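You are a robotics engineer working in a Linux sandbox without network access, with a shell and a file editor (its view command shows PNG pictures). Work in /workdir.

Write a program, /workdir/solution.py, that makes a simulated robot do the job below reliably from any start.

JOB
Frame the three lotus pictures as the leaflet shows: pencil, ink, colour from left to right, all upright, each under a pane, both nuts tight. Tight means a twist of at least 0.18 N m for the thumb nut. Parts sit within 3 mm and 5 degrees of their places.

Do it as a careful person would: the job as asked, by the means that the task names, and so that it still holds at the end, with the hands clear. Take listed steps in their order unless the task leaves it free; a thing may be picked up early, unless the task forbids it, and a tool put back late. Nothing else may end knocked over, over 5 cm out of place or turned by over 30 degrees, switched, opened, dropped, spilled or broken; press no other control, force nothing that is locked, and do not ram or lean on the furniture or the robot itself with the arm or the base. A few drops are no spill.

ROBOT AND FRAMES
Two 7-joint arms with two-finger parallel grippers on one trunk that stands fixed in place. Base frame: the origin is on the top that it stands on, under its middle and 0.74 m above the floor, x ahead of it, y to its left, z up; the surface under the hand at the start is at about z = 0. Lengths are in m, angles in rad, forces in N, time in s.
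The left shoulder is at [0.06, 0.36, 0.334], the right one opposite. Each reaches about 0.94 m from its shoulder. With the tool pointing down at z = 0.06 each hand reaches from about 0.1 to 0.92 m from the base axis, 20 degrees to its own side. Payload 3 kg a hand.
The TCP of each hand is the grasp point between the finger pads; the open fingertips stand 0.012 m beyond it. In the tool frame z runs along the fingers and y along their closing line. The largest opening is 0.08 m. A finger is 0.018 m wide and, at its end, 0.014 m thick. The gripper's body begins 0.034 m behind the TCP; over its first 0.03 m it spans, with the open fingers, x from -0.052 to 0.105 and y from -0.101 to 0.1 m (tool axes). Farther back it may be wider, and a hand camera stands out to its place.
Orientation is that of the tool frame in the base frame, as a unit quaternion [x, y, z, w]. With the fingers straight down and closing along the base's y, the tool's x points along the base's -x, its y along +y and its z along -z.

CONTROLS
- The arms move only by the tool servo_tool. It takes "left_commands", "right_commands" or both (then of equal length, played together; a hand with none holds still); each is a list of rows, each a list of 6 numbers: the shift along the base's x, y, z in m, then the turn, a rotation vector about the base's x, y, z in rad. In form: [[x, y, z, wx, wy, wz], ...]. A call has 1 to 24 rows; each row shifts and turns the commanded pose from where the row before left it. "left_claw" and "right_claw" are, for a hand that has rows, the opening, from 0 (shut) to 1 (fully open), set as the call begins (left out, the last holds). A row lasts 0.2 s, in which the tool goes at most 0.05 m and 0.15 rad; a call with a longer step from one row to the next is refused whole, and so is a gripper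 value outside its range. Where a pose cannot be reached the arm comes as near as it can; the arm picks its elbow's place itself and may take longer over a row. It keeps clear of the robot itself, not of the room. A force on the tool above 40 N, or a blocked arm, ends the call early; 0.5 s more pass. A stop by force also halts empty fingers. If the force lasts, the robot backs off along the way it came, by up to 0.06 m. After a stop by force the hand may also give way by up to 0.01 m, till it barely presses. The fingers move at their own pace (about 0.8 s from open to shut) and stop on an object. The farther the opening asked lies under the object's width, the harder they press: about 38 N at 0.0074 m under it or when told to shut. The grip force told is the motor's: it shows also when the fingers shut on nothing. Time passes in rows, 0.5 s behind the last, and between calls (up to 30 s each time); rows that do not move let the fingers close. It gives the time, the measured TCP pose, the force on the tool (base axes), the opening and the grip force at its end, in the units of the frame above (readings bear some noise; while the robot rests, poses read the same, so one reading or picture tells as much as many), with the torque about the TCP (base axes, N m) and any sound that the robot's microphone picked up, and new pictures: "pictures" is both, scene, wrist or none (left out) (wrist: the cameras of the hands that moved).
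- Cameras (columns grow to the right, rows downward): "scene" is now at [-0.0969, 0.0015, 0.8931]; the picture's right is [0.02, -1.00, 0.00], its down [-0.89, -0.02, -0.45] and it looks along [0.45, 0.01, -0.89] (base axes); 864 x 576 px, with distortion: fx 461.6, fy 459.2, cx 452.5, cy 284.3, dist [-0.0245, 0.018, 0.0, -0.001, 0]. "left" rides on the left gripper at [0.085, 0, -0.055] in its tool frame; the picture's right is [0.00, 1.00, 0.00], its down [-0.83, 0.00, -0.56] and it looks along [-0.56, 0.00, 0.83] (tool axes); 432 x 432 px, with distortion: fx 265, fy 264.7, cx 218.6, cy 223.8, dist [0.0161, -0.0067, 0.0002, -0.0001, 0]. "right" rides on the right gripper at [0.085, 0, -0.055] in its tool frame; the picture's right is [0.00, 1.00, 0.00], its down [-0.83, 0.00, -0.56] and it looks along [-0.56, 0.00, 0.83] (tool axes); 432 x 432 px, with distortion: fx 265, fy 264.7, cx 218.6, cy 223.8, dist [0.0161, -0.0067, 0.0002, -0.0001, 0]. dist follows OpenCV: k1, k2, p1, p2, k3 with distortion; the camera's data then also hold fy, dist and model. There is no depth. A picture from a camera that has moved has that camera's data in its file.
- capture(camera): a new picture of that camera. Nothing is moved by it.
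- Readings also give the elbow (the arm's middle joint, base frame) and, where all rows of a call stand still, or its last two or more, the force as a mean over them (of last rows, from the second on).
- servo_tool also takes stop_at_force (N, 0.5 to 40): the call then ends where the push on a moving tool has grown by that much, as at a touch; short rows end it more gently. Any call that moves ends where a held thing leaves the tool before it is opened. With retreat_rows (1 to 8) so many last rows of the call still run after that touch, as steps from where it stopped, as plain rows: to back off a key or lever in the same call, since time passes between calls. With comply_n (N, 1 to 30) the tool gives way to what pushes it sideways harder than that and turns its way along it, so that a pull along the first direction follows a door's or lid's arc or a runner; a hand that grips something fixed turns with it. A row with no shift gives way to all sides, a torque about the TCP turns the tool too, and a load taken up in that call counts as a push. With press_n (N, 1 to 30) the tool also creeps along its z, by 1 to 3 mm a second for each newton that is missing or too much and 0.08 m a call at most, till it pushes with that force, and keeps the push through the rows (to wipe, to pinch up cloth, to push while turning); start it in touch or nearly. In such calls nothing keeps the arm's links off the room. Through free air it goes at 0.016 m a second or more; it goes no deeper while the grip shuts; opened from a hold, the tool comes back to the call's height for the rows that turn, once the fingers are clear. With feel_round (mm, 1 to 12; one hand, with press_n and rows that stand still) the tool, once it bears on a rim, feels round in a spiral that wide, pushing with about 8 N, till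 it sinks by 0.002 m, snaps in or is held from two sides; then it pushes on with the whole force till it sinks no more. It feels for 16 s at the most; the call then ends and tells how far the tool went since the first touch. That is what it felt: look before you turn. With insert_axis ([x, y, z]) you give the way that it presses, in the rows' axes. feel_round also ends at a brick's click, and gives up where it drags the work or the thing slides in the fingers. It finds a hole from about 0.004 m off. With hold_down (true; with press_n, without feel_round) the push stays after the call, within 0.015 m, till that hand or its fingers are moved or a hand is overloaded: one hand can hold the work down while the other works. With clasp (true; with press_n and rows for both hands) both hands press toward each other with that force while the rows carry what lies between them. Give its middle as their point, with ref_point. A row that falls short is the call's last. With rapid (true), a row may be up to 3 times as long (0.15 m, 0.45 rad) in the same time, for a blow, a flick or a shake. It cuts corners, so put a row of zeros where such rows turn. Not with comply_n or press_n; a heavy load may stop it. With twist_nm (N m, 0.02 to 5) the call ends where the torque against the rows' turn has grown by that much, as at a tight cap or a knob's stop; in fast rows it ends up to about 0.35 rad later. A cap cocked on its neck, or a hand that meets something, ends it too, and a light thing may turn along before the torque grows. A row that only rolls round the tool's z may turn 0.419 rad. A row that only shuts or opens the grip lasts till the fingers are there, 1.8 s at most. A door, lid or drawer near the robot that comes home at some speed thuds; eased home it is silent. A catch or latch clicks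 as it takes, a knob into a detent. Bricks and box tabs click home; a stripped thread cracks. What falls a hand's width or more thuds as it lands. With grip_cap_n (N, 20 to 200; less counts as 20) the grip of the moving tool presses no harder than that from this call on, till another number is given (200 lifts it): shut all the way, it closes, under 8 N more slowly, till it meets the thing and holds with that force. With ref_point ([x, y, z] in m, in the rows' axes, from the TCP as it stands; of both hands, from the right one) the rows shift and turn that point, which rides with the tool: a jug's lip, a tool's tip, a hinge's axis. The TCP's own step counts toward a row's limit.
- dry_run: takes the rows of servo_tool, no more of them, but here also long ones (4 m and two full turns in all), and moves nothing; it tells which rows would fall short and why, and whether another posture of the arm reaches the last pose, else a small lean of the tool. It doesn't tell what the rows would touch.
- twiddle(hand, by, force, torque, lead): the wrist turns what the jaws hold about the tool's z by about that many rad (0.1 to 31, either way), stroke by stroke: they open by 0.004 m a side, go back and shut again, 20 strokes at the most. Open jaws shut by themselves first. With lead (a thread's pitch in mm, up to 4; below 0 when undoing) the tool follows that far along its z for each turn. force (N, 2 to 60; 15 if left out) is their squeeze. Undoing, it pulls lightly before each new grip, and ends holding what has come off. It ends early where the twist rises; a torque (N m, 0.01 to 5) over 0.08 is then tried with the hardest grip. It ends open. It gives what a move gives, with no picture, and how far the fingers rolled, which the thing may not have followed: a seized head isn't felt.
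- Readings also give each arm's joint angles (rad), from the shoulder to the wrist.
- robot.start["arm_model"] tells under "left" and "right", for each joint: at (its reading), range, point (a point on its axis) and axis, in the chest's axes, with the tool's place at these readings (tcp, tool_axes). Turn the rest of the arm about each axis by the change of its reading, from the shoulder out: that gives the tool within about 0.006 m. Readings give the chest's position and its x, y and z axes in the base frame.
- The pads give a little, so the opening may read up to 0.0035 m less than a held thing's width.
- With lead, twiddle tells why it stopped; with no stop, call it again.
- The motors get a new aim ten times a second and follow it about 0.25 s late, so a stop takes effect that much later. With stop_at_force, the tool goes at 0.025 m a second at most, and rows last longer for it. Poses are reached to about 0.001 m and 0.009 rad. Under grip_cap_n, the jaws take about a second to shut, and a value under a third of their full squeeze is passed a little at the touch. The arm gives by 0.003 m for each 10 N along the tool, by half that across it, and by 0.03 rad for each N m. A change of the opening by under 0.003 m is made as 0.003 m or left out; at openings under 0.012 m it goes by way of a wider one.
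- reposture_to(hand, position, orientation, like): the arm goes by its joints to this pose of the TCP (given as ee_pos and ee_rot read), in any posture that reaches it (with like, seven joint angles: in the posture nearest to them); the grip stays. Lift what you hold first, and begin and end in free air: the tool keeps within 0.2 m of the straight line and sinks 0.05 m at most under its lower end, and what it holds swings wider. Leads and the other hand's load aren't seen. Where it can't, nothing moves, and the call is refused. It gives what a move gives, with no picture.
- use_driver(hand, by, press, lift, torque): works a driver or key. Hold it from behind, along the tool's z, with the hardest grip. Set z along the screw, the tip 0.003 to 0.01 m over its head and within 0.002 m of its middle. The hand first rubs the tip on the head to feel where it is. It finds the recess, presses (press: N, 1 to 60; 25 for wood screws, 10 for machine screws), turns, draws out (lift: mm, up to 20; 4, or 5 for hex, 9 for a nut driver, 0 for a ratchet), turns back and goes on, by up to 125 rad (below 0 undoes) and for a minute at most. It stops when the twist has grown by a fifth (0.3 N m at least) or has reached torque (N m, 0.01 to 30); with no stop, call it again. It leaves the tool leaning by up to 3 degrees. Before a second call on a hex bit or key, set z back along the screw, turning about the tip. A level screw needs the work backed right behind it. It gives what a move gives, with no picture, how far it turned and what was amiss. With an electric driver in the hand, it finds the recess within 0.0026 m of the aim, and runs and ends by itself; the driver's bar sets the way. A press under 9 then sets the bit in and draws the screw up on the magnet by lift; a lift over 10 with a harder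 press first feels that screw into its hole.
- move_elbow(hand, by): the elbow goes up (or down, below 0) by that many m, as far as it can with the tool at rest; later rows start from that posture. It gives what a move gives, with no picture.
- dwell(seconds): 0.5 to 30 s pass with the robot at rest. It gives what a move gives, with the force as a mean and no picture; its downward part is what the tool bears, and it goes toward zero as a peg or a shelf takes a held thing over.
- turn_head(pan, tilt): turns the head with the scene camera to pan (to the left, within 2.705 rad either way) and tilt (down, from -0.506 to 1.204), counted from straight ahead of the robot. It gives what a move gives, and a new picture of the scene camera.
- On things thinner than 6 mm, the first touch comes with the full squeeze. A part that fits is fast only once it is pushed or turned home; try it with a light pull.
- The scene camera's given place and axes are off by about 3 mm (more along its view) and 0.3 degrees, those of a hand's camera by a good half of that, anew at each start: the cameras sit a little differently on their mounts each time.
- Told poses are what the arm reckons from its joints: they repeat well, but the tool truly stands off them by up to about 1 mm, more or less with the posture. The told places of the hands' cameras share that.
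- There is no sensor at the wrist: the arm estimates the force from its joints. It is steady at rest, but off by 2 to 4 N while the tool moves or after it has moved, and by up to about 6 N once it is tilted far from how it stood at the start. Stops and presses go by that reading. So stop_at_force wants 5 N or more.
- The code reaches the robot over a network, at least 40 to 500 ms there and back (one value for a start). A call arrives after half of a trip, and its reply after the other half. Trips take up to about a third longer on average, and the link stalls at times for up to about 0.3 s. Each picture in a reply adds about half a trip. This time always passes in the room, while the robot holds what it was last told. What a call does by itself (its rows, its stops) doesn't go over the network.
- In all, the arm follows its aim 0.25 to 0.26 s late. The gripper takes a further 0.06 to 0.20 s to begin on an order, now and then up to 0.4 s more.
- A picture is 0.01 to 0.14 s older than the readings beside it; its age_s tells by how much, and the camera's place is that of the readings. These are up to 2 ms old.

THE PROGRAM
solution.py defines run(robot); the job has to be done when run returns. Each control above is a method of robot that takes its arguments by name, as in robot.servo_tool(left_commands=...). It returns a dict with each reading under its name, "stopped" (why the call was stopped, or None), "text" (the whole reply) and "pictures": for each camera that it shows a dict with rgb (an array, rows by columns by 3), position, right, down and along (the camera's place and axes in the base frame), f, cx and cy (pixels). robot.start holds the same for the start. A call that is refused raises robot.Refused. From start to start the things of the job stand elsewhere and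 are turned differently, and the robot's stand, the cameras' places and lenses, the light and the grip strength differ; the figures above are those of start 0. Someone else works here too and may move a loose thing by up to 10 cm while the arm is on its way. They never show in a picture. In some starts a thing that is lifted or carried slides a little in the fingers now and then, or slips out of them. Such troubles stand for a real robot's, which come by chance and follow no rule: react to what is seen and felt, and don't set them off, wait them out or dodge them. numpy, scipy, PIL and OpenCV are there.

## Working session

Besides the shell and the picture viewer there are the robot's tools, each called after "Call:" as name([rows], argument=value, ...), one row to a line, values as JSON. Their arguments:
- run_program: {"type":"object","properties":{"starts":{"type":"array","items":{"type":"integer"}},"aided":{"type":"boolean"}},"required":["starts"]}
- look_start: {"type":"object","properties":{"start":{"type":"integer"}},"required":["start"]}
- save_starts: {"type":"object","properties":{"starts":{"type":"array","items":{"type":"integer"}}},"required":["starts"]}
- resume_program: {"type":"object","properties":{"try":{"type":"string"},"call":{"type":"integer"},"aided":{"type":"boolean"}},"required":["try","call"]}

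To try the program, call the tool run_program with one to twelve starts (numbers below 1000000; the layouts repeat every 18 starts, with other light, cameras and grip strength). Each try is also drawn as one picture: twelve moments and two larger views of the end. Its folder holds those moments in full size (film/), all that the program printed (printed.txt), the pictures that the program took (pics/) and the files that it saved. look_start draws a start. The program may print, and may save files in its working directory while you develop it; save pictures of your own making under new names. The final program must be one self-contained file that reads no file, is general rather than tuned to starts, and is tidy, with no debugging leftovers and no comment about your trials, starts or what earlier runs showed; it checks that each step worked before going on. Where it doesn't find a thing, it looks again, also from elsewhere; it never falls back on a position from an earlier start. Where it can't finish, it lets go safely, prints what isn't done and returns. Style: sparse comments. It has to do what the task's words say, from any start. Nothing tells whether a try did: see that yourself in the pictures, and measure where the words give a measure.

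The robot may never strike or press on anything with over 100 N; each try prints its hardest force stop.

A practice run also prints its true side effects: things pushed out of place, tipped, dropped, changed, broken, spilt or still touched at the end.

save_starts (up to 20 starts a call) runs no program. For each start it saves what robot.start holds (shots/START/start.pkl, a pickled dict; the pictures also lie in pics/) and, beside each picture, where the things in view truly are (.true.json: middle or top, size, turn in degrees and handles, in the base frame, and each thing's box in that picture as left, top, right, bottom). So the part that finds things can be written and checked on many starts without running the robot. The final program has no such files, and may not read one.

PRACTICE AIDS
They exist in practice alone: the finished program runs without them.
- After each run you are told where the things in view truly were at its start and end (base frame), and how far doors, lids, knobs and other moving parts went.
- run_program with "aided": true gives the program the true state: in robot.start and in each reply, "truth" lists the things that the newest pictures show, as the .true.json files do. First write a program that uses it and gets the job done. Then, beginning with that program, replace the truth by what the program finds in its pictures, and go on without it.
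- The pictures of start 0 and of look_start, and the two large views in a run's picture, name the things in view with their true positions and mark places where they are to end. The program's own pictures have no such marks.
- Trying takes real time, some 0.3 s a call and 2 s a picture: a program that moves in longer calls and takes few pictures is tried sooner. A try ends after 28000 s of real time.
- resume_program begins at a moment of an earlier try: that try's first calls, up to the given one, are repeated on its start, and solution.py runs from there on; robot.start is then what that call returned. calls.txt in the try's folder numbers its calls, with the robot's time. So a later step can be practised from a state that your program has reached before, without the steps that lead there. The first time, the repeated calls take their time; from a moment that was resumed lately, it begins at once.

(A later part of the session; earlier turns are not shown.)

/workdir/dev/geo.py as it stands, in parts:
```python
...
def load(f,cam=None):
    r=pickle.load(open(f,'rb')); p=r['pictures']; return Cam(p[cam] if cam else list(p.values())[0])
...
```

Call:
run_program(starts=[12,14], aided=true)

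```text
start 12: the program ran to its end; ended at 451 s after 193 calls; force stops 0; side effects: pressed on wallx+ with the arm or base; picture: runs/005_start12/film.png
truly, at the start (base frame, m): frame back middle [0.266, 0.035, 0.029], turned -90.0 degrees; pencil picture middle [0.396, 0.25, 0.017], turned -90.0 degrees; acrylic pane middle [0.397, -0.18, 0.017], turned -90.0 degrees; ink picture middle [0.265, 0.355, 0.017], turned -90.0 degrees; acrylic pane middle [0.268, -0.285, 0.017], turned -90.0 degrees; colour picture middle [0.266, 0.25, 0.017], turned -90.0 degrees; acrylic pane middle [0.267, -0.18, 0.017], turned -90.0 degrees; frame front middle [0.431, 0.035, 0.02], turned -90.0 degrees; thumb nut middle [0.358, 0.336, 0.015], turned 6.0 degrees; thumb nut middle [0.392, -0.239, 0.015], turned -34.0 degrees; framing leaflet middle [0.63, 0.026, 0.133], turned -91.0 degrees; framing board middle [0.351, 0.035, 0.008], turned -90.0 degrees
truly, at the end (base frame, m): frame back middle [0.266, 0.035, 0.029], turned -90.0 degrees; pencil picture middle [0.396, 0.25, 0.017], turned -90.0 degrees; acrylic pane middle [0.397, -0.18, 0.017], turned -90.0 degrees; ink picture middle [0.265, 0.355, 0.017], turned -90.0 degrees; acrylic pane middle [0.268, -0.285, 0.017], turned -90.0 degrees; colour picture middle [0.266, 0.25, 0.017], turned -90.0 degrees; acrylic pane middle [0.267, -0.18, 0.017], turned -90.0 degrees; frame front middle [0.431, 0.035, 0.02], turned -90.0 degrees; thumb nut middle [0.392, -0.239, 0.015], turned -34.0 degrees; framing board middle [0.351, 0.035, 0.008], turned -90.0 degrees
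.192, 0.087] rad about the base axes)
0.5 0.2 left hand would fall short: row 1, 2 (row 1: the arm would meet the robot's body; short by 0.016 m and 0.017 rad; no clear posture reaches the last pose from here; it does with the tool turned by [0.0, 0.262, 0.0] rad about the base axes)
0.5 0.18 left hand would fall short: row 1, 2 (row 1: the arm would meet the robot's body; short by 0.054 m and 0.035 rad; no clear posture reaches the last pose from here; it does with the tool turned by [0.0, 0.524, 0.0] rad about the base axes)
0.3 0.27 every row is in reach
0.3 0.24 left hand would fall short: row 1, 2 (row 1: the arm would meet the robot's body; short by 0.031 m and 0.087 rad; no clear posture reaches the last pose from here; it does with the tool turned by [-0.175, 0.192, 0.052] rad about the base axes)
0.3 0.22 left hand would fall short: row 1, 2 (row 1: the arm would meet the robot's body; short by 0.045 m and 0.122 rad; no clear posture reaches the last pose from here; it does with the tool turned by [0.0, 0.262, 0.0] rad about the base axes)
0.3 0.2 left hand would fall short: row 1, 2 (row 1: the arm would meet the robot's body; short by 0.059 m and 0.14 rad; no clear posture reaches the last pose from here; it does with the tool turned by [0.0, 0.524, 0.0] rad about the base axes)
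0.3 0.18 left hand would fall short: row 1, 2 (row 1: the arm would meet the robot's body; short by 0.08 m and 0.175 rad; no clear posture reaches the last pose from here)
dict_keys(['stopped', 'text', 'left hand would fall short', 'truth', 'pictures'])
 left t 449.8 [0.211, 0.3578, 0.1186] F [3.2, -1.7, 0.1] T [0.06, 0.17, -0.03] w 0.0799 0.0 stopped in row 3 (left hand): the arm was blocked (forearm on something outside); the commanded pose is now the measured one
time_s: 449.8
left_ee_pos: [0.211, 0.3578, 0.1186]
left_ee_rot: [-0.014, 0.953, 0.014, -0.303]
left_ft_force: [3.2, -1.7, 0.1]
left_ft_torque: [0.06, 0.17, -0.03]
left_width: 0.0799
left_grip_force: 0.0
left_joint angles: [0.927, -0.639, -1.189, 3.042, -0.637, 1.194, 0.539]
left_elbow: [0.0231, 0.537, 0.606]
left hand out of reach, approached as far as the arm can: row 3 (row 3: the arm would meet the robot's body; short by 0.007 m and 0.0 rad)
right_ee_pos: [0.4016, -0.3586, 0.3308]
right_ee_ro
 left t 450.8 [0.2112, 0.3576, 0.1186] F [1.2, -0.1, -1.0] T [0.0, 0.07, 0.15] w 0.0799 0.1 stopped in row 2 (left hand): the arm was blocked (forearm on something outside); the commanded pose is now the measured one

start 14: the program ran to its end; ended at 422 s after 193 calls; force stops 0; side effects: none; picture: runs/005_start14/film.png
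truly, at the start (base frame, m): frame back middle [0.251, 0.076, 0.029], turned -90.0 degrees; pencil picture middle [0.382, 0.29, 0.017], turned -90.0 degrees; acrylic pane middle [0.38, -0.14, 0.017], turned -90.0 degrees; ink picture middle [0.253, 0.396, 0.017], turned -90.0 degrees; acrylic pane middle [0.25, -0.244, 0.017], turned -90.0 degrees; colour picture middle [0.252, 0.291, 0.017], turned -90.0 degrees; acrylic pane middle [0.25, -0.139, 0.017], turned -90.0 degrees; frame front middle [0.416, 0.075, 0.02], turned -90.0 degrees; thumb nut middle [0.339, 0.381, 0.015], turned -155.0 degrees; thumb nut middle [0.419, -0.199, 0.015], turned -176.0 degrees; framing leaflet middle [0.626, 0.111, 0.133], turned -88.0 degrees; framing board middle [0.336, 0.075, 0.008], turned -90.0 degrees
truly, at the end (base frame, m): frame back middle [0.251, 0.076, 0.029], turned -90.0 degrees; pencil picture middle [0.382, 0.29, 0.017], turned -90.0 degrees; acrylic pane middle [0.38, -0.14, 0.017], turned -90.0 degrees; ink picture middle [0.253, 0.396, 0.017], turned -90.0 degrees; acrylic pane middle [0.25, -0.244, 0.017], turned -90.0 degrees; colour picture middle [0.252, 0.291, 0.017], turned -90.0 degrees; acrylic pane middle [0.25, -0.139, 0.017], turned -90.0 degrees; frame front middle [0.416, 0.075, 0.02], turned -90.0 degrees; thumb nut middle [0.339, 0.381, 0.015], turned -155.0 degrees; thumb nut middle [0.419, -0.199, 0.015], turned -176.0 degrees; framing board middle [0.336, 0.075, 0.008], turned -90.0 degrees; framing leaflet middle [0.626, 0.111, 0.133], turned -88.0 degrees
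 0.24 every row is in reach
0.5 0.22 left hand would fall short: row 2 (row 2: the arm would meet the robot's body; short by 0.033 m and 0.0 rad; no clear posture reaches the last pose from here; it does with the tool turned by [-0.157, 0.192, 0.087] rad about the base axes)
0.5 0.2 left hand would fall short: row 1, 2 (row 1: the arm would meet the robot's body; short by 0.016 m and 0.017 rad; no clear posture reaches the last pose from here; it does with the tool turned by [0.0, 0.262, 0.0] rad about the base axes)
0.5 0.18 left hand would fall short: row 1, 2 (row 1: the arm would meet the robot's body; short by 0.056 m and 0.035 rad; no clear posture reaches the last pose from here; it does with the tool turned by [0.0, 0.524, 0.0] rad about the base axes)
0.3 0.27 every row is in reach
0.3 0.24 left hand would fall short: row 1, 2 (row 1: the arm would meet the robot's body; short by 0.03 m and 0.087 rad; no clear posture reaches the last pose from here; it does with the tool turned by [-0.175, 0.192, 0.052] rad about the base axes)
0.3 0.22 left hand would fall short: row 1, 2 (row 1: the arm would meet the robot's body; short by 0.045 m and 0.122 rad; no clear posture reaches the last pose from here; it does with the tool turned by [0.0, 0.262, 0.0] rad about the base axes)
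0.3 0.2 left hand would fall short: row 1, 2 (row 1: the arm would meet the robot's body; short by 0.06 m and 0.14 rad; no clear posture reaches the last pose from here; it does with the tool turned by [0.0, 0.524, 0.0] rad about the base axes)
0.3 0.18 left hand would fall short: row 1, 2 (row 1: the arm would meet the robot's body; short by 0.078 m and 0.157 rad; no clear posture reaches the last pose from here)
dict_keys(['stopped', 'text', 'left hand would fall short', 'truth', 'pictures'])
 left t 420.1 [0.2096, 0.3494, 0.115] F [0.2, -0.7, -0.1] T [0.3, -0.05, -0.26] w 0.0801 0.1 None
time_s: 420.1
left_ee_pos: [0.2096, 0.3494, 0.115]
left_ee_rot: [0.0, 0.955, 0.001, -0.296]
left_ft_force: [0.2, -0.7, -0.1]
left_ft_torque: [0.3, -0.05, -0.26]
left_width: 0.0801
left_grip_force: 0.1
left_joint angles: [1.04, -0.826, -1.374, 3.033, -0.803, 1.292, 0.661]
left_elbow: [0.0181, 0.592, 0.5599]
left hand out of reach, approached as far as the arm can: row 3 (row 3: the arm would meet the robot's body; short by 0.007 m and 0.0 rad)
right_ee_pos: [0.3997, -0.3595, 0.3304]
right_ee_rot:
 left t 421.5 [0.3504, 0.3493, 0.1505] F [0.0, -0.2, -1.9] T [0.19, -0.1, -0.05] w 0.0801 0.1 None
```

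```bash
cd /workdir/runs; grep -E "mean \[|descent|hold" 005_start12/printed.txt | sed 's/array//g'; grep -E "mean \[" 005_start14/printed.txt;  grep -E "^0\.[0-9] 0" 005_start14/printed.txt | cut -c1-150 | head -12
```

```text
0.5 one mean [-0.1   0.23 -0.25 -3.65 -1.02 -2.99] sd [0.32 0.2  0.14 1.   0.58 0.57] max [0.6  0.5  0.58 4.87 2.76 3.38]
0.5 still10 mean [-0.23  0.11 -0.03 -4.87 -0.83 -2.89] sd [0.22 0.08 0.34 0.   0.   0.  ] max [0.67 0.25 0.57 4.87 0.83 2.89]
0.5 slowdown1 mean [-0.16  0.06  0.06 -4.87 -0.83 -2.89] sd [0.19 0.25 0.19 0.   0.   0.  ] max [0.48 0.65 0.43 4.87 0.83 2.89]
0.5 slowdown.4 mean [-0.41 -0.02  0.33 -4.67 -0.83 -2.94] sd [0.28 0.29 0.31 0.58 0.   0.15] max [0.73 0.54 0.76 4.87 0.83 3.38]
0.5 spiral2 mean [-0.36 -0.07  0.08 -4.67 -0.83 -2.94] sd [0.21 0.37 0.24 0.58 0.   0.15] max [0.73 0.69 0.47 4.87 0.83 3.38]
0.5 spiral1.2 mean [-0.41 -0.07  0.58 -4.67 -0.83 -2.94] sd [0.16 0.12 0.55 0.58 0.   0.15] max [0.66 0.32 1.41 4.87 0.83 3.38]
descent (([-0.16, -0.78,  1.45]), ([-2.93, -0.83, -3.38])) [-0.6, 0.3, -1.3]
descent (([-0.26, -0.18,  1.15]), ([-2.93, -0.83, -3.38])) [-1.0, -1.9, -2.4]
descent (([-0.16, -0.18,  1.85]), ([-2.93, -0.83, -3.38])) [-1.8, -2.5, -0.5]
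descent (([-0.06, -0.38,  1.35]), ([-4.87, -0.83, -2.89])) [-2.0, -0.7, 0.8]
descent (([-0.16, -0.18,  1.45]), ([-4.87, -0.83, -2.89])) [0.3, -2.5, -1.7]
descent (([-0.36, -0.08,  1.05]), ([-4.37, -0.83, -0.95])) [0.2, -1.5, 0.0]
descent (([-0.26, -0.18,  1.35]), ([-2.93, -0.83, -3.38])) [-0.8, -0.8, 0.1]
descent (([-0.36,  0.12,  1.25]), ([-2.93, -0.83, -3.38])) [2.2, -1.9, -1.4]
descent (([0.18, 0.11, 1.7 ]), ([-4.87, -0.83, -2.89])) [-0.2, -2.1, -2.4]
descent (([0.08, 0.01, 1.3 ]), ([-2.93, -0.83, -3.38])) [0.9, -1.5, -1.1]
descent (([0.08, 0.11, 1.8 ]), ([-2.93, -0.83, -3.38])) [0.5, -0.9, -0.4]
descent (([-0.22,  0.31,  1.6 ]), ([-2.93, -0.83, -3.38])) [-0.1, -0.6, -2.0]
descent (([-0.12,  0.31,  1.3 ]), ([-4.87, -0.83, -2.89])) [-0.3, -1.9, -1.9]
descent (([-0.02,  0.31,  2.  ]), ([-4.87, -0.83, -2.89])) [0.7, -0.2, -1.7]
descent (([-0.12,  0.21,  1.6 ]), ([-4.87, -0.83, -2.89])) [0.4, -2.8, -0.5]
descent (([-0.42, -0.59,  1.2 ]), ([-2.93, -0.83, -3.38])) [2.1, -1.5, 0.0]
hold (([-0.32, -0.59,  1.4 ]), ([-2.93, -0.83, -3.38])) [2.3, -1.6, 0.1]
hold (([-0.32, -0.59,  1.4 ]), ([-2.93, -0.83, -3.38])) [2.1, -1.4, -0.1]
hold (([-0.32, -0.59,  1.4 ]), ([-2.93, -0.83, -3.38])) [2.1, -1.4, -0.2]
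hold (([-0.32, -0.59,  1.4 ]), ([-2.93, -0.83, -3.38])) [2.1, -1.6, -0.2]
hold (([-0.32, -0.59,  1.4 ]), ([-2.93, -0.83, -3.38])) [2.2, -1.5, -0.1]
0.0 one mean [ 0.08  0.17 -0.19  0.4  -2.    0.  ] sd [0.19 0.4  0.28 0.8  0.   0.  ] max [0.34 0.79 0.57 2.   2.   0.  ]
0.0 still10 mean [ 0.11  0.06 -0.05  0.   -2.    0.  ] sd [0.18 0.29 0.29 0.   0.   0.  ] max [0.36 0.48 0.56 0.   2.   0.  ]
0.0 slowdown1 mean [-0.02 -0.2   0.14  0.   -2.    0.  ] sd [0.21 0.22 0.28 0.   0.   0.  ] max [0.38 0.44 0.57 0.   2.   0.  ]
0.0 slowdown.4 mean [-0.04 -0.11  0.32  0.   -2.    0.  ] sd [0.24 0.18 0.39 0.   0.   0.  ] max [0.48 0.4  0.86 0.   2.   0.  ]
0.0 spiral2 mean [-0.07 -0.18 -0.06  0.   -2.    0.  ] sd [0.36 0.23 0.35 0.   0.   0.  ] max [0.74 0.56 0.52 0.   2.   0.  ]
0.0 spiral1.2 mean [ 0.01 -0.01  0.5   0.   -2.    0.  ] sd [0.25 0.28 0.53 0.   0.   0.  ] max [0.52 0.54 1.49 0.   2.   0.  ]
descent (([-0.08, -0.05,  1.25]), ([ 0., -2.,  0.])) [1.4, -1.0, -1.8]
descent (([ 0.02, -0.25,  0.85]), ([ 0., -2.,  0.])) [0.8, -0.1, 1.4]
descent (([-0.08, -0.25,  1.55]), ([ 0., -2.,  0.])) [0.5, -0.4, 0.2]
descent (([-0.08, -0.15,  1.25]), ([ 0., -2.,  0.])) [1.5, -0.3, -1.4]
descent (([-0.18, -0.25,  0.85]), ([ 0., -2.,  0.])) [1.1, 0.0, 0.4]
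descent (([-0.18, -0.05,  1.45]), ([ 0., -2.,  0.])) [0.5, -1.2, 0.4]
descent (([-0.38, -0.15,  1.55]), ([ 0., -2.,  0.])) [1.3, -1.3, -1.8]
descent (([-0.38, -0.15,  1.15]), ([ 0., -2.,  0.])) [0.5, -0.2, 0.2]
descent (([-0.34, -0.31,  1.23]), ([ 0., -2.,  0.])) [-0.1, -2.6, -0.6]
descent (([-0.34, -0.41,  1.53]), ([ 0., -2.,  0.])) [2.2, -2.2, -0.9]
descent (([0.06, 0.59, 1.03]), ([ 0., -2.,  0.])) [1.3, 0.2, 0.9]
descent (([-0.04,  0.69,  1.73]), ([ 0., -2.,  0.])) [0.4, -1.0, 1.3]
descent (([-0.14, -0.61,  1.23]), ([ 0., -2.,  0.])) [0.7, -0.7, 1.1]
descent (([-0.14, -0.51,  1.33]), ([ 0., -2.,  0.])) [1.6, -1.8, 0.8]
descent (([-0.04, -0.61,  1.03]), ([ 0., -2.,  0.])) [0.9, 0.8, -0.2]
descent (([-0.14, -0.61,  1.53]), ([ 0., -2.,  0.])) [0.8, -0.1, 1.2]
hold (([-0.24, -0.51,  1.53]), ([ 0., -2.,  0.])) [0.3, 0.1, 1.0]
hold (([-0.24, -0.51,  1.53]), ([ 0., -2.,  0.])) [0.5, 0.0, 1.1]
hold (([-0.24, -0.51,  1.53]), ([ 0., -2.,  0.])) [0.7, 0.0, 1.3]
hold (([-0.24, -0.51,  1.53]), ([ 0., -2.,  0.])) [0.3, 0.2, 1.1]
hold (([-0.24, -0.51,  1.53]), ([ 0., -2.,  0.])) [0.3, -0.1, 1.1]
0.5 one mean [-0.19  0.02  0.02  0.45  1.11  1.74] sd [0.29 0.28 0.32 0.15 0.   0.58] max [0.75 0.58 0.6  0.49 1.11 1.94]
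0.5 still10 mean [-0.17  0.03 -0.06  0.49  1.11  1.94] sd [0.31 0.33 0.29 0.   0.   0.  ] max [0.75 0.56 0.57 0.49 1.11 1.94]
0.5 slowdown1 mean [-0.18  0.04  0.15  0.49  1.11  1.94] sd [0.24 0.18 0.24 0.   0.   0.  ] max [0.46 0.35 0.51 0.49 1.11 1.94]
0.5 slowdown.4 mean [-0.3  -0.07  0.23  0.49  1.11  1.94] sd [0.16 0.36 0.26 0.   0.   0.  ] max [0.49 0.61 0.63 0.49 1.11 1.94]
0.5 spiral2 mean [-0.34  0.04  0.02  0.49  1.11  1.94] sd [0.29 0.3  0.33 0.   0.   0.  ] max [0.86 0.66 0.65 0.49 1.11 1.94]
0.5 spiral1.2 mean [-0.44  0.1   0.57  0.49  1.11  1.94] sd [0.27 0.21 0.53 0.   0.   0.  ] max [0.77 0.43 1.51 0.49 1.11 1.94]
0.0 one mean [-0.07  0.02 -0.07  0.    4.   -2.  ] sd [0.24 0.39 0.23 0.   0.   0.  ] max [0.44 0.66 0.47 0.   4.   2.  ]
0.0 still10 mean [ 0.3   0.06  0.03  0.    4.   -2.  ] sd [0.24 0.24 0.3  0.   0.   0.  ] max [0.7  0.47 0.54 0.   4.   2.  ]
0.0 slowdown1 mean [ 0.19 -0.2   0.28  0.    4.   -2.  ] sd [0.23 0.13 0.22 0.   0.   0.  ] max [0.47 0.39 0.57 0.   4.   2.  ]
0.0 slowdown.4 mean [ 0.09 -0.03  0.37  0.    4.   -2.  ] sd [0.37 0.27 0.27 0.   0.   0.  ] max [0.62 0.5  0.86 0.   4.   2.  ]
0.0 spiral2 mean [ 0.08  0.02 -0.22  0.    4.   -2.  ] sd [0.17 0.35 0.25 0.   0.   0.  ] max [0.34 0.53 0.69 0.   4.   2.  ]
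0.0 spiral1.2 mean [ 0.12 -0.08  0.46  0.    4.   -2.  ] sd [0.3  0.31 0.54 0.   0.   0.  ] max [0.48 0.65 1.44 0.   4.   2.  ]
0.7 0.27 every row is in reach
0.7 0.24 every row is in reach
0.7 0.22 every row is in reach
0.7 0.2 left hand would fall short: row 2 (row 2: the arm would meet the robot's body; short by 0.024 m and 0.0 rad; no clear posture reaches the last
0.7 0.18 left hand would fall short: row 2 (row 2: the arm would meet the robot's body; short by 0.026 m and 0.0 rad; no clear posture reaches the las
0.6 0.27 every row is in reach
0.6 0.24 every row is in reach
0.6 0.22 every row is in reach
0.6 0.2 left hand would fall short: row 2 (row 2: the arm would meet the robot's body; short by 0.029 m and 0.0 rad; no clear posture reaches the last
0.6 0.18 left hand would fall short: row 1, 2 (row 1: the arm would meet the robot's body; short by 0.015 m and 0.0 rad; no clear posture reaches the 
0.5 0.27 every row is in reach
0.5 0.24 every row is in reach
```

```bash
mkdir -p /workdir/src; cd /workdir/dev; cat > vis0.py <<'EOF'
import numpy as np, cv2, pickle
from scipy.spatial.transform import Rotation as Rot
from scipy.ndimage import gaussian_filter1d
def pose(p=(0,0,0), w=(0,0,0)):
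    T=np.eye(4); T[:3,:3]=cv2.Rodrigues(np.array(w,float))[0]; T[:3,3]=p; return T
def flat(x,y,z,yaw=0): return pose((x,y,z),(0,0,yaw))
inv=np.linalg.inv
def apply(T,P): return np.asarray(P)@T[:3,:3].T+T[:3,3]
def rotvec(T): return Rot.from_matrix(T[:3,:3]).as_rotvec()
def six(T): return np.r_[T[:3,3],rotvec(T)]
def toolpose(r,h):
    T=np.eye(4); T[:3,:3]=Rot.from_quat(r[h+'_ee_rot']).as_matrix(); T[:3,3]=r[h+'_ee_pos']; return T
class View:
    def __init__(s,r,cam,fix=np.eye(4)):
        p=r['pictures'][cam]; s.p=p; s.rgb=p['rgb'].astype(np.float32); s.r=r
        u,_,v=np.linalg.svd(np.array([p['right'],p['down'],p['along']],float).T)
        s.told=np.eye(4); s.told[:3,:3]=u@v; s.told[:3,3]=p['position']; s.T=s.told@fix
        s.free=np.zeros(s.rgb.shape[:2],np.uint8); s.free[2:-2,2:-2]=1
        if cam!='scene':
            s.tool=toolpose(r,cam); w=r[cam+'_width']/2
            for sg in (1,-1):
                for part in ([(-0.002,0.014),(0.011,0.014),(-0.002,-0.009),(0.018,-0.009)],[(0.002,-0.009),(0.018,-0.006),(0.011,-0.036),(0.06,-0.036)]):
                    uv=s.proj(apply(s.tool,[(x,sg*(w+y),z) for y,z in part for x in (-0.012,0.012)]))
                    cv2.fillConvexPoly(s.free,cv2.convexHull(uv.round().astype(np.int32)),0)
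    def proj(s,P):
        p=s.p; q=(np.asarray(P,float)-s.T[:3,3])@s.T[:3,:3]; z=np.maximum(q[...,2],1e-3); x=q[...,0]/z; y=q[...,1]/z; r=np.minimum(x*x+y*y,2.5)
        k1,k2,p1,p2,k3=p['dist']; g=1+k1*r+k2*r*r+k3*r**3
        return np.stack([p['f']*(x*g+2*p1*x*y+p2*(r+2*x*x))+p['cx'], p['fy']*(y*g+p1*(r+2*y*y)+2*p2*x*y)+p['cy']],-1)
def line(a,b,sign=1,drop=0,z=0,trim=0.001,step=0.006):
    a,b=np.array([*a,z],float),np.array([*b,z],float); L=np.linalg.norm(b-a); t=(b-a)/L
    n=max(1,round((L-2*trim)/step)); h=(L-2*trim)/n
    return [[*(a+t*(trim+h*(i+.5))),*(t*h/2),t[1],-t[0],0,sign,drop] for i in range(n)]
def poly(pts,**k): return sum((line(a,b,**k) for a,b in zip(pts,pts[1:]+pts[:1])),[])
def box(x,y,hx,hy,**k): return poly([(x+hx,y-hy),(x+hx,y+hy),(x-hx,y+hy),(x-hx,y-hy)],**k)
def ring(x,y,r,n,sign=1,drop=0,z=0):
    return [[x+r*c,y+r*s,z,-s*r*.15,c*r*.15,0,c,s,0,sign,drop] for c,s in ((np.cos(a),np.sin(a)) for a in np.arange(n)*2*np.pi/n)]
def measure(v,img,T,E,reach,outline=False):
    P=E[:,:3].copy()
    pr=lambda Q:v.proj(apply(T,Q))
    uv=pr(P); t=pr(P+E[:,3:6])-uv; n=t[:,::-1]*[1,-1]; n/=np.linalg.norm(n,axis=1)[:,None]
    n*=np.sign(((pr(P+1e-3*E[:,6:9])-uv)*n).sum(1))[:,None]
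    low=P-E[:,10:11]*[0,0,1]; side=((pr(low)-uv)*n).sum(1)
    ok=np.ones(len(P),bool)
    if outline: P[side>0]=low[side>0]; uv=pr(P)
    else: ok=(side<0.3)|(side>4)
    o=np.arange(-reach-2,reach+2.01,0.5)
    g=(uv[:,None,None]+np.linspace(-.85,.85,7)[None,:,None,None]*t[:,None,None]+o[None,None,:,None]*n[:,None,None]).astype(np.float32).reshape(len(P),-1,2)
    ok&=cv2.remap(v.free,g,None,cv2.INTER_NEAREST).min(1)>0
    prof=cv2.remap(img,g,None,cv2.INTER_LINEAR).reshape(len(P),7,-1).mean(1)
    d=(-2*E[:,9:10]*gaussian_filter1d(prof,1.2,axis=1,order=1,mode='nearest'))[:,3:-3]; o=o[3:-3]
    k=d[:,1:-1].argmax(1)+1; i=np.arange(len(P)); a,b,c=d[i,k-1],d[i,k],d[i,k+1]
    seen=ok.copy()
    ok&=(b>a)&(b>c)&(b>0)
    if ok.any(): ok&=b>0.3*np.median(b[ok])
    off=o[k]+0.25*(a-c)/np.minimum(a-2*b+c,-1e-9)
    return P,uv+n*off[:,None],n,ok,seen,b
def solve(v,T,P,uv,n,T0,sd,scale):
    for it in range(6):
        f=lambda T:((v.proj(apply(T,P))-uv)*n).sum(1)
        r=f(T); J=np.stack([(f(T@pose(e[:3],e[3:]))-r)/1e-5 for e in np.eye(6)*1e-5],1)
        w=1/(1+(r/max(0.5,scale*0.6**it))**2)**2/0.4**2
        d=-np.linalg.solve(J.T@(J*w[:,None])+np.diag(1/sd**2),J.T@(w*r)+six(inv(T0)@T)/sd**2)
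        T=T@pose(d[:3],d[3:])
    return T,f(T)
def fit(v,img,T,E,sd,reaches=(6,3,2),outline=False):
    T0=T
    for reach in reaches:
        P,uv,n,ok,seen,b=measure(v,img,T,E,reach,outline)
        T,r=solve(v,T,P[ok],uv[ok],n[ok],T0,np.array(sd),reach)
    return T,(P,uv,n,ok,r,seen)
def backmodel(hx=0.04075,hy=0.02825,t=0.003,pitch=0.08,gap=0.016,nfix=None):
    E=[]
    for y in (-pitch,0,pitch):
        for s in (1,-1):
            U=[(gap,-hy-t),(hx+t,-hy-t),(hx+t,hy+t),(gap,hy+t),(gap,hy),(hx,hy),(hx,-hy),(gap,-hy)]
            E+=poly([(s*a,y+s*b) for a,b in U],drop=0.007,step=0.0061)
    return np.array(E)
def frontmodel(dx=0.047,pitch=0.015,r=0.0023,hy=0.132,hr=0.0036):
    E=[]
    for s in (1,-1):
        for i in range(-9,10): E+=ring(s*dx,i*pitch,r,8)
        E+=ring(0,s*hy,hr,12,sign=-1)
    return np.array(E)
EOF
cat > ba.py <<'EOF'
from vis0 import *
from scipy.optimize import least_squares
np.set_printoptions(precision=2,suppress=True,linewidth=200)
for run,B,F in (('004_start12',(0.266,0.035,0.005),(0.431,0.035,0.005)),('004_start14',(0.251,0.076,-0.005),(0.416,0.075,-0.005))):
  for h in ('left','right'):
    obs=[]
    for i in range(14):
        v=View(pickle.load(open(f'../runs/{run}/{h}{i:02d}.pkl','rb')),h)
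        E=backmodel() if i<10 else frontmodel()
        T0=flat(B[0],B[1],0.027,B[2]) if i<10 else flat(F[0],F[1],0.025,F[2])
        T,(P,uv,n,ok,r,seen)=fit(v,v.rgb[...,1].copy(),T0,E,[.01,.01,.003,.02,.02,.05],(5,4,3,2))
        if run.endswith('12') and h=='left': print(i,six(T)*1e3,ok.sum(),seen.sum(),'%.2f'%np.median(np.abs(r)))
        obs.append((v,T,uv,n,ok,i<10))
    def res(x):
        out=[]; Eb=backmodel(*x[18:21],0.08,x[21]); Ef=frontmodel(x[22],0.015,*x[23:26])
        for v,T,uv,n,ok,isb in obs:
            v.T=v.told@pose(x[:3],x[3:6]); O=pose(x[6:9],x[9:12]) if isb else pose(x[12:15],x[15:18])
            P=(Eb[:,:3]*x[26] if isb else Ef[:,:3]*x[27])
            out.append(((v.proj(apply(O,P))-uv)*n).sum(1)[ok])
        return np.concatenate(out)
    x0=np.r_[np.zeros(6),B[:2],.027,0,0,0,F[:2],.025,0,0,0,0.04075,0.02825,0.003,0.016,0.047,0.0023,0.132,0.0036,1,1]
    s=least_squares(res,x0,loss='soft_l1',f_scale=0.4,x_scale=0.001); x=s.x*1e3
    print(run,h,'cam',x[:6],'\n  back',x[6:12],'front',x[12:18],'\n  geo',x[18:],'res %.2f'%np.median(np.abs(s.fun)))
    C=pose(s.x[:3],s.x[3:6])
    D=np.array([six(v.told@C@inv(v.told)@T)*1e3-(x[6:12] if isb else x[12:18]) for v,T,uv,n,ok,isb in obs])
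    print('  scatter',D.std(0),'mean',D[:10].mean(0),D[10:].mean(0))
EOF
python3 ba.py
```

```text
Traceback (most recent call last):
  File "/workdir/dev/ba.py", line 8, in <module>
    v=View(pickle.load(open(f'../runs/{run}/{h}{i:02d}.pkl','rb')),h)
  File "/workdir/dev/vis0.py", line 20, in __init__
    s.tool=toolpose(r,cam); w=r[cam+'_width']/2
           ~~~~~~~~^^^^^^^
  File "/workdir/dev/vis0.py", line 12, in toolpose
    T=np.eye(4); T[:3,:3]=Rot.from_quat(r[h+'_ee_rot']).as_matrix(); T[:3,3]=r[h+'_ee_pos']; return T
                                        ~^^^^^^^^^^^^^
KeyError: 'left_ee_rot'
```

```bash
cd /workdir/dev; python3 -c "
import pickle
r=pickle.load(open('../runs/004_start12/left00.pkl','rb')); print(r.keys(), r['text'])"
python3 - <<'EOF'
s=open('/workdir/dev/vis0.py').read()
s=s.replace("s.tool=toolpose(r,cam); w=r[cam+'_width']/2","s.tool=s.told@inv(MOUNT); w=r.get(cam+'_width',width)/2").replace("fix=np.eye(4)):","fix=np.eye(4),width=0.08):")
s=s.replace("class View:","MOUNT=np.array([[0,-.8268,-.5625,.085],[1,0,0,0],[0,-.5625,.8268,-.055],[0,0,0,1]])\nclass View:")
open('/workdir/dev/vis0.py','w').write(s)
EOF
python3 ba.py
```

```text
dict_keys(['stopped', 'text', 'taken', 'truth', 'pictures']) taken
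0 [265.97  33.61  23.25  -2.09  -4.59   6.22] 114 114 0.08
1 [266.58  33.8   22.71  -2.27  -0.68   6.09] 116 116 0.10
2 [266.95  34.02  22.69  -1.49  -2.66   6.85] 81 81 0.09
3 [266.53  34.14  22.38  -2.49  -0.63   5.44] 82 82 0.08
4 [268.86  34.14  22.75  -0.23   1.04   5.94] 184 184 0.10
5 [267.78  33.05  22.94   1.48   0.93   6.74] 165 165 0.09
6 [265.84  33.35  23.13   2.6    1.12   5.52] 153 153 0.12
7 [264.71  34.46  23.04  -0.09   5.39   5.78] 157 164 0.09
8 [264.94  36.51  23.26  -0.76   3.39   6.35] 186 187 0.11
9 [265.31  35.52  22.73  -1.24   0.64   6.47] 124 124 0.10
10 [430.94  34.11  21.17  -0.32   2.59   5.59] 284 284 0.13
11 [432.52  33.94  21.12  -0.53   2.16   5.66] 276 276 0.16
12 [434.15  34.95  20.95  -0.92   2.05   5.85] 261 266 0.18
13 [432.33  34.59  20.71  -1.29   1.9    5.95] 232 232 0.18Traceback (most recent call last):
  File "/workdir/dev/ba.py", line 22, in <module>
    s=least_squares(res,x0,loss='soft_l1',f_scale=0.4,x_scale=0.001); x=s.x*1e3
    return func(*args, **kwargs)
    result = trf(vector_fun.fun, vector_fun.jac, x0, f0, J0, lb, ub, ftol, xtol,
                 gtol, max_nfev, x_scale, loss_function, tr_solver,
                 tr_options.copy(), verbose, callback=callback_wrapped)
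    return trf_no_bounds(
        fun, jac, x0, f0, J0, ftol, xtol, gtol, max_nfev, x_scale,
        loss_function, tr_solver, tr_options, verbose, callback=callback)
    f_new = fun(x_new)
    self._update_fun()
    ~~~~~~~~~~~~~~~~^^
    self.f = self.fun_wrapped(xp_copy(self.x))
             ~~~~~~~~~~~~~~~~^^^^^^^^^^^^^^^^^
    return np.atleast_1d(self.fun(x))
                         ~~~~~~~~^^^
    return self.f(x, *self.args, **self.kwargs)
           ~~~~~~^^^^^^^^^^^^^^^^^^^^^^^^^^^^^^
  File "/workdir/dev/ba.py", line 19, in res
    out.append(((v.proj(apply(O,P))-uv)*n).sum(1)[ok])
                 ~~~~~~~~~~~~~~~~~~^~~
ValueError: operands could not be broadcast together with shapes (246,2) (222,2) 
```

```bash
cd /workdir/dev; sed -i 's/step=0.0061/step=0.0069/' vis0.py; python3 ba.py | tail -16
```

```text
0 [265.97  33.61  23.25  -2.09  -4.51   6.21] 104 104 0.08
1 [266.58  33.8   22.72  -2.22  -0.69   6.1 ] 104 104 0.09
2 [266.94  34.01  22.68  -1.36  -2.58   6.83] 74 74 0.08
3 [266.53  34.14  22.38  -2.57  -0.32   5.41] 75 75 0.08
4 [268.86  34.14  22.76  -0.23   0.96   5.94] 166 166 0.10
5 [267.78  33.05  22.94   1.45   0.85   6.75] 148 148 0.08
6 [265.84  33.36  23.15   2.03   1.35   5.49] 135 135 0.12
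7 [264.72  34.46  23.05  -0.22   5.37   5.85] 141 146 0.09
8 [264.94  36.51  23.27  -0.73   3.43   6.33] 167 168 0.10
9 [265.31  35.51  22.74  -1.25   0.79   6.48] 110 110 0.10
10 [430.94  34.11  21.17  -0.32   2.59   5.59] 284 284 0.13
11 [432.52  33.94  21.12  -0.53   2.16   5.66] 276 276 0.16
12 [434.15  34.95  20.95  -0.92   2.05   5.85] 261 266 0.18
13 [432.33  34.59  20.71  -1.29   1.9    5.95] 232 232 0.18Traceback (most recent call last):
  File "/workdir/dev/ba.py", line 22, in <module>
    s=least_squares(res,x0,loss='soft_l1',f_scale=0.4,x_scale=0.001); x=s.x*1e3
    return func(*args, **kwargs)
    result = trf(vector_fun.fun, vector_fun.jac, x0, f0, J0, lb, ub, ftol, xtol,
                 gtol, max_nfev, x_scale, loss_function, tr_solver,
                 tr_options.copy(), verbose, callback=callback_wrapped)
    return trf_no_bounds(
        fun, jac, x0, f0, J0, ftol, xtol, gtol, max_nfev, x_scale,
        loss_function, tr_solver, tr_options, verbose, callback=callback)
    f_new = fun(x_new)
    self._update_fun()
    ~~~~~~~~~~~~~~~~^^
    self.f = self.fun_wrapped(xp_copy(self.x))
             ~~~~~~~~~~~~~~~~^^^^^^^^^^^^^^^^^
    return np.atleast_1d(self.fun(x))
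                         ~~~~~~~~^^^
    return self.f(x, *self.args, **self.kwargs)
           ~~~~~~^^^^^^^^^^^^^^^^^^^^^^^^^^^^^^
  File "/workdir/dev/ba.py", line 19, in res
    out.append(((v.proj(apply(O,P))-uv)*n).sum(1)[ok])
                 ~~~~~~~~~~~~~~~~~~^~~
ValueError: operands could not be broadcast together with shapes (210,2) (198,2) 
```

```bash
cd /workdir/dev; python3 - <<'EOF'
s=open('ba.py').read()
s=s.replace("Eb=backmodel(*x[18:21],0.08,x[21]); Ef=frontmodel(x[22],0.015,*x[23:26])","Eb=EB+np.tensordot(x[18:22]-gb,DB,1); Ef=EF+np.tensordot(x[22:26]-gf,DF,1)")
s=s.replace("for run,B,F","""gb=np.array([0.04075,0.02825,0.003,0.016]); gf=np.array([0.047,0.0023,0.132,0.0036])
fb=lambda g:backmodel(*g[:3],0.08,g[3]); ff=lambda g:frontmodel(g[0],0.015,*g[1:])
EB=fb(gb);EF=ff(gf);DB=np.array([(fb(gb+e)-EB)/1e-6 for e in np.eye(4)*1e-6]);DF=np.array([(ff(gf+e)-EF)/1e-6 for e in np.eye(4)*1e-6])
for run,B,F""").replace("if run.endswith('12') and h=='left'","if 0")
open('ba.py','w').write(s)
EOF
python3 ba.py
```

```text
004_start12 left cam [ 0.82  0.5  -4.48 -1.1   2.06  0.44] 
  back [266.87  35.21  27.19  -0.12   1.08   5.27] front [432.12  35.99  25.09  -0.02   0.58   6.32] 
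  geo [  40.82   28.28    3.02   16.06   46.99    2.19  131.85    3.4   999.45 1001.  ] res 0.17
  scatter [0.23 0.15 0.21 1.47 2.68 0.75] mean [-0.01 -0.01  0.01 -0.15 -1.76  1.14] [-0.02  0.03  0.1   0.14  0.01  0.03]
004_start12 right cam [ 0.37 -2.22 -1.82 -3.17  0.5  -0.22] 
  back [266.56  36.99  27.92   0.58   0.69   3.31] front [431.64  35.72  25.92  -0.07  -0.49   3.95] 
  geo [  40.94   28.42    2.78   16.16   46.96    2.15  131.76    3.55 1001.28 1003.31] res 0.12
  scatter [0.14 0.13 0.12 1.33 3.01 0.34] mean [-0.03 -0.01  0.19 -0.49 -2.   -0.02] [-0.13 -0.1   0.34  0.68  0.21  0.12]
004_start14 left cam [ 0.66 -0.24  1.75 -4.71 -2.26 -1.14] 
  back [250.9   75.55  26.94  -0.44   1.93  -3.99] front [415.89  74.76  25.21  -0.73   0.79  -3.5 ] 
  geo [  40.91   28.38    2.84   16.12   46.98    2.16  131.78    3.49 1000.75  999.66] res 0.14
  scatter [0.12 0.11 0.14 1.03 2.19 0.41] mean [-0.02  0.01  0.12  0.44 -1.06  0.28] [ 0.06 -0.01 -0.07  0.34 -0.27 -0.17]
004_start14 right cam [-1.14  2.65  1.3  -2.22  3.39 -0.04] 
  back [251.    77.1   27.3    0.54   0.98  -5.1 ] front [416.17  75.06  24.93  -0.72   0.36  -4.19] 
  geo [  40.93   28.42    2.8    16.16   47.01    2.16  131.8     3.52  999.36 1002.32] res 0.12
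  scatter [0.9  0.79 2.18 0.68 1.69 0.41] mean [ 0.32 -0.27 -0.88 -0.24 -0.79  0.29] [-0.12 -0.1   0.32  0.56 -0.31  0.04]
```

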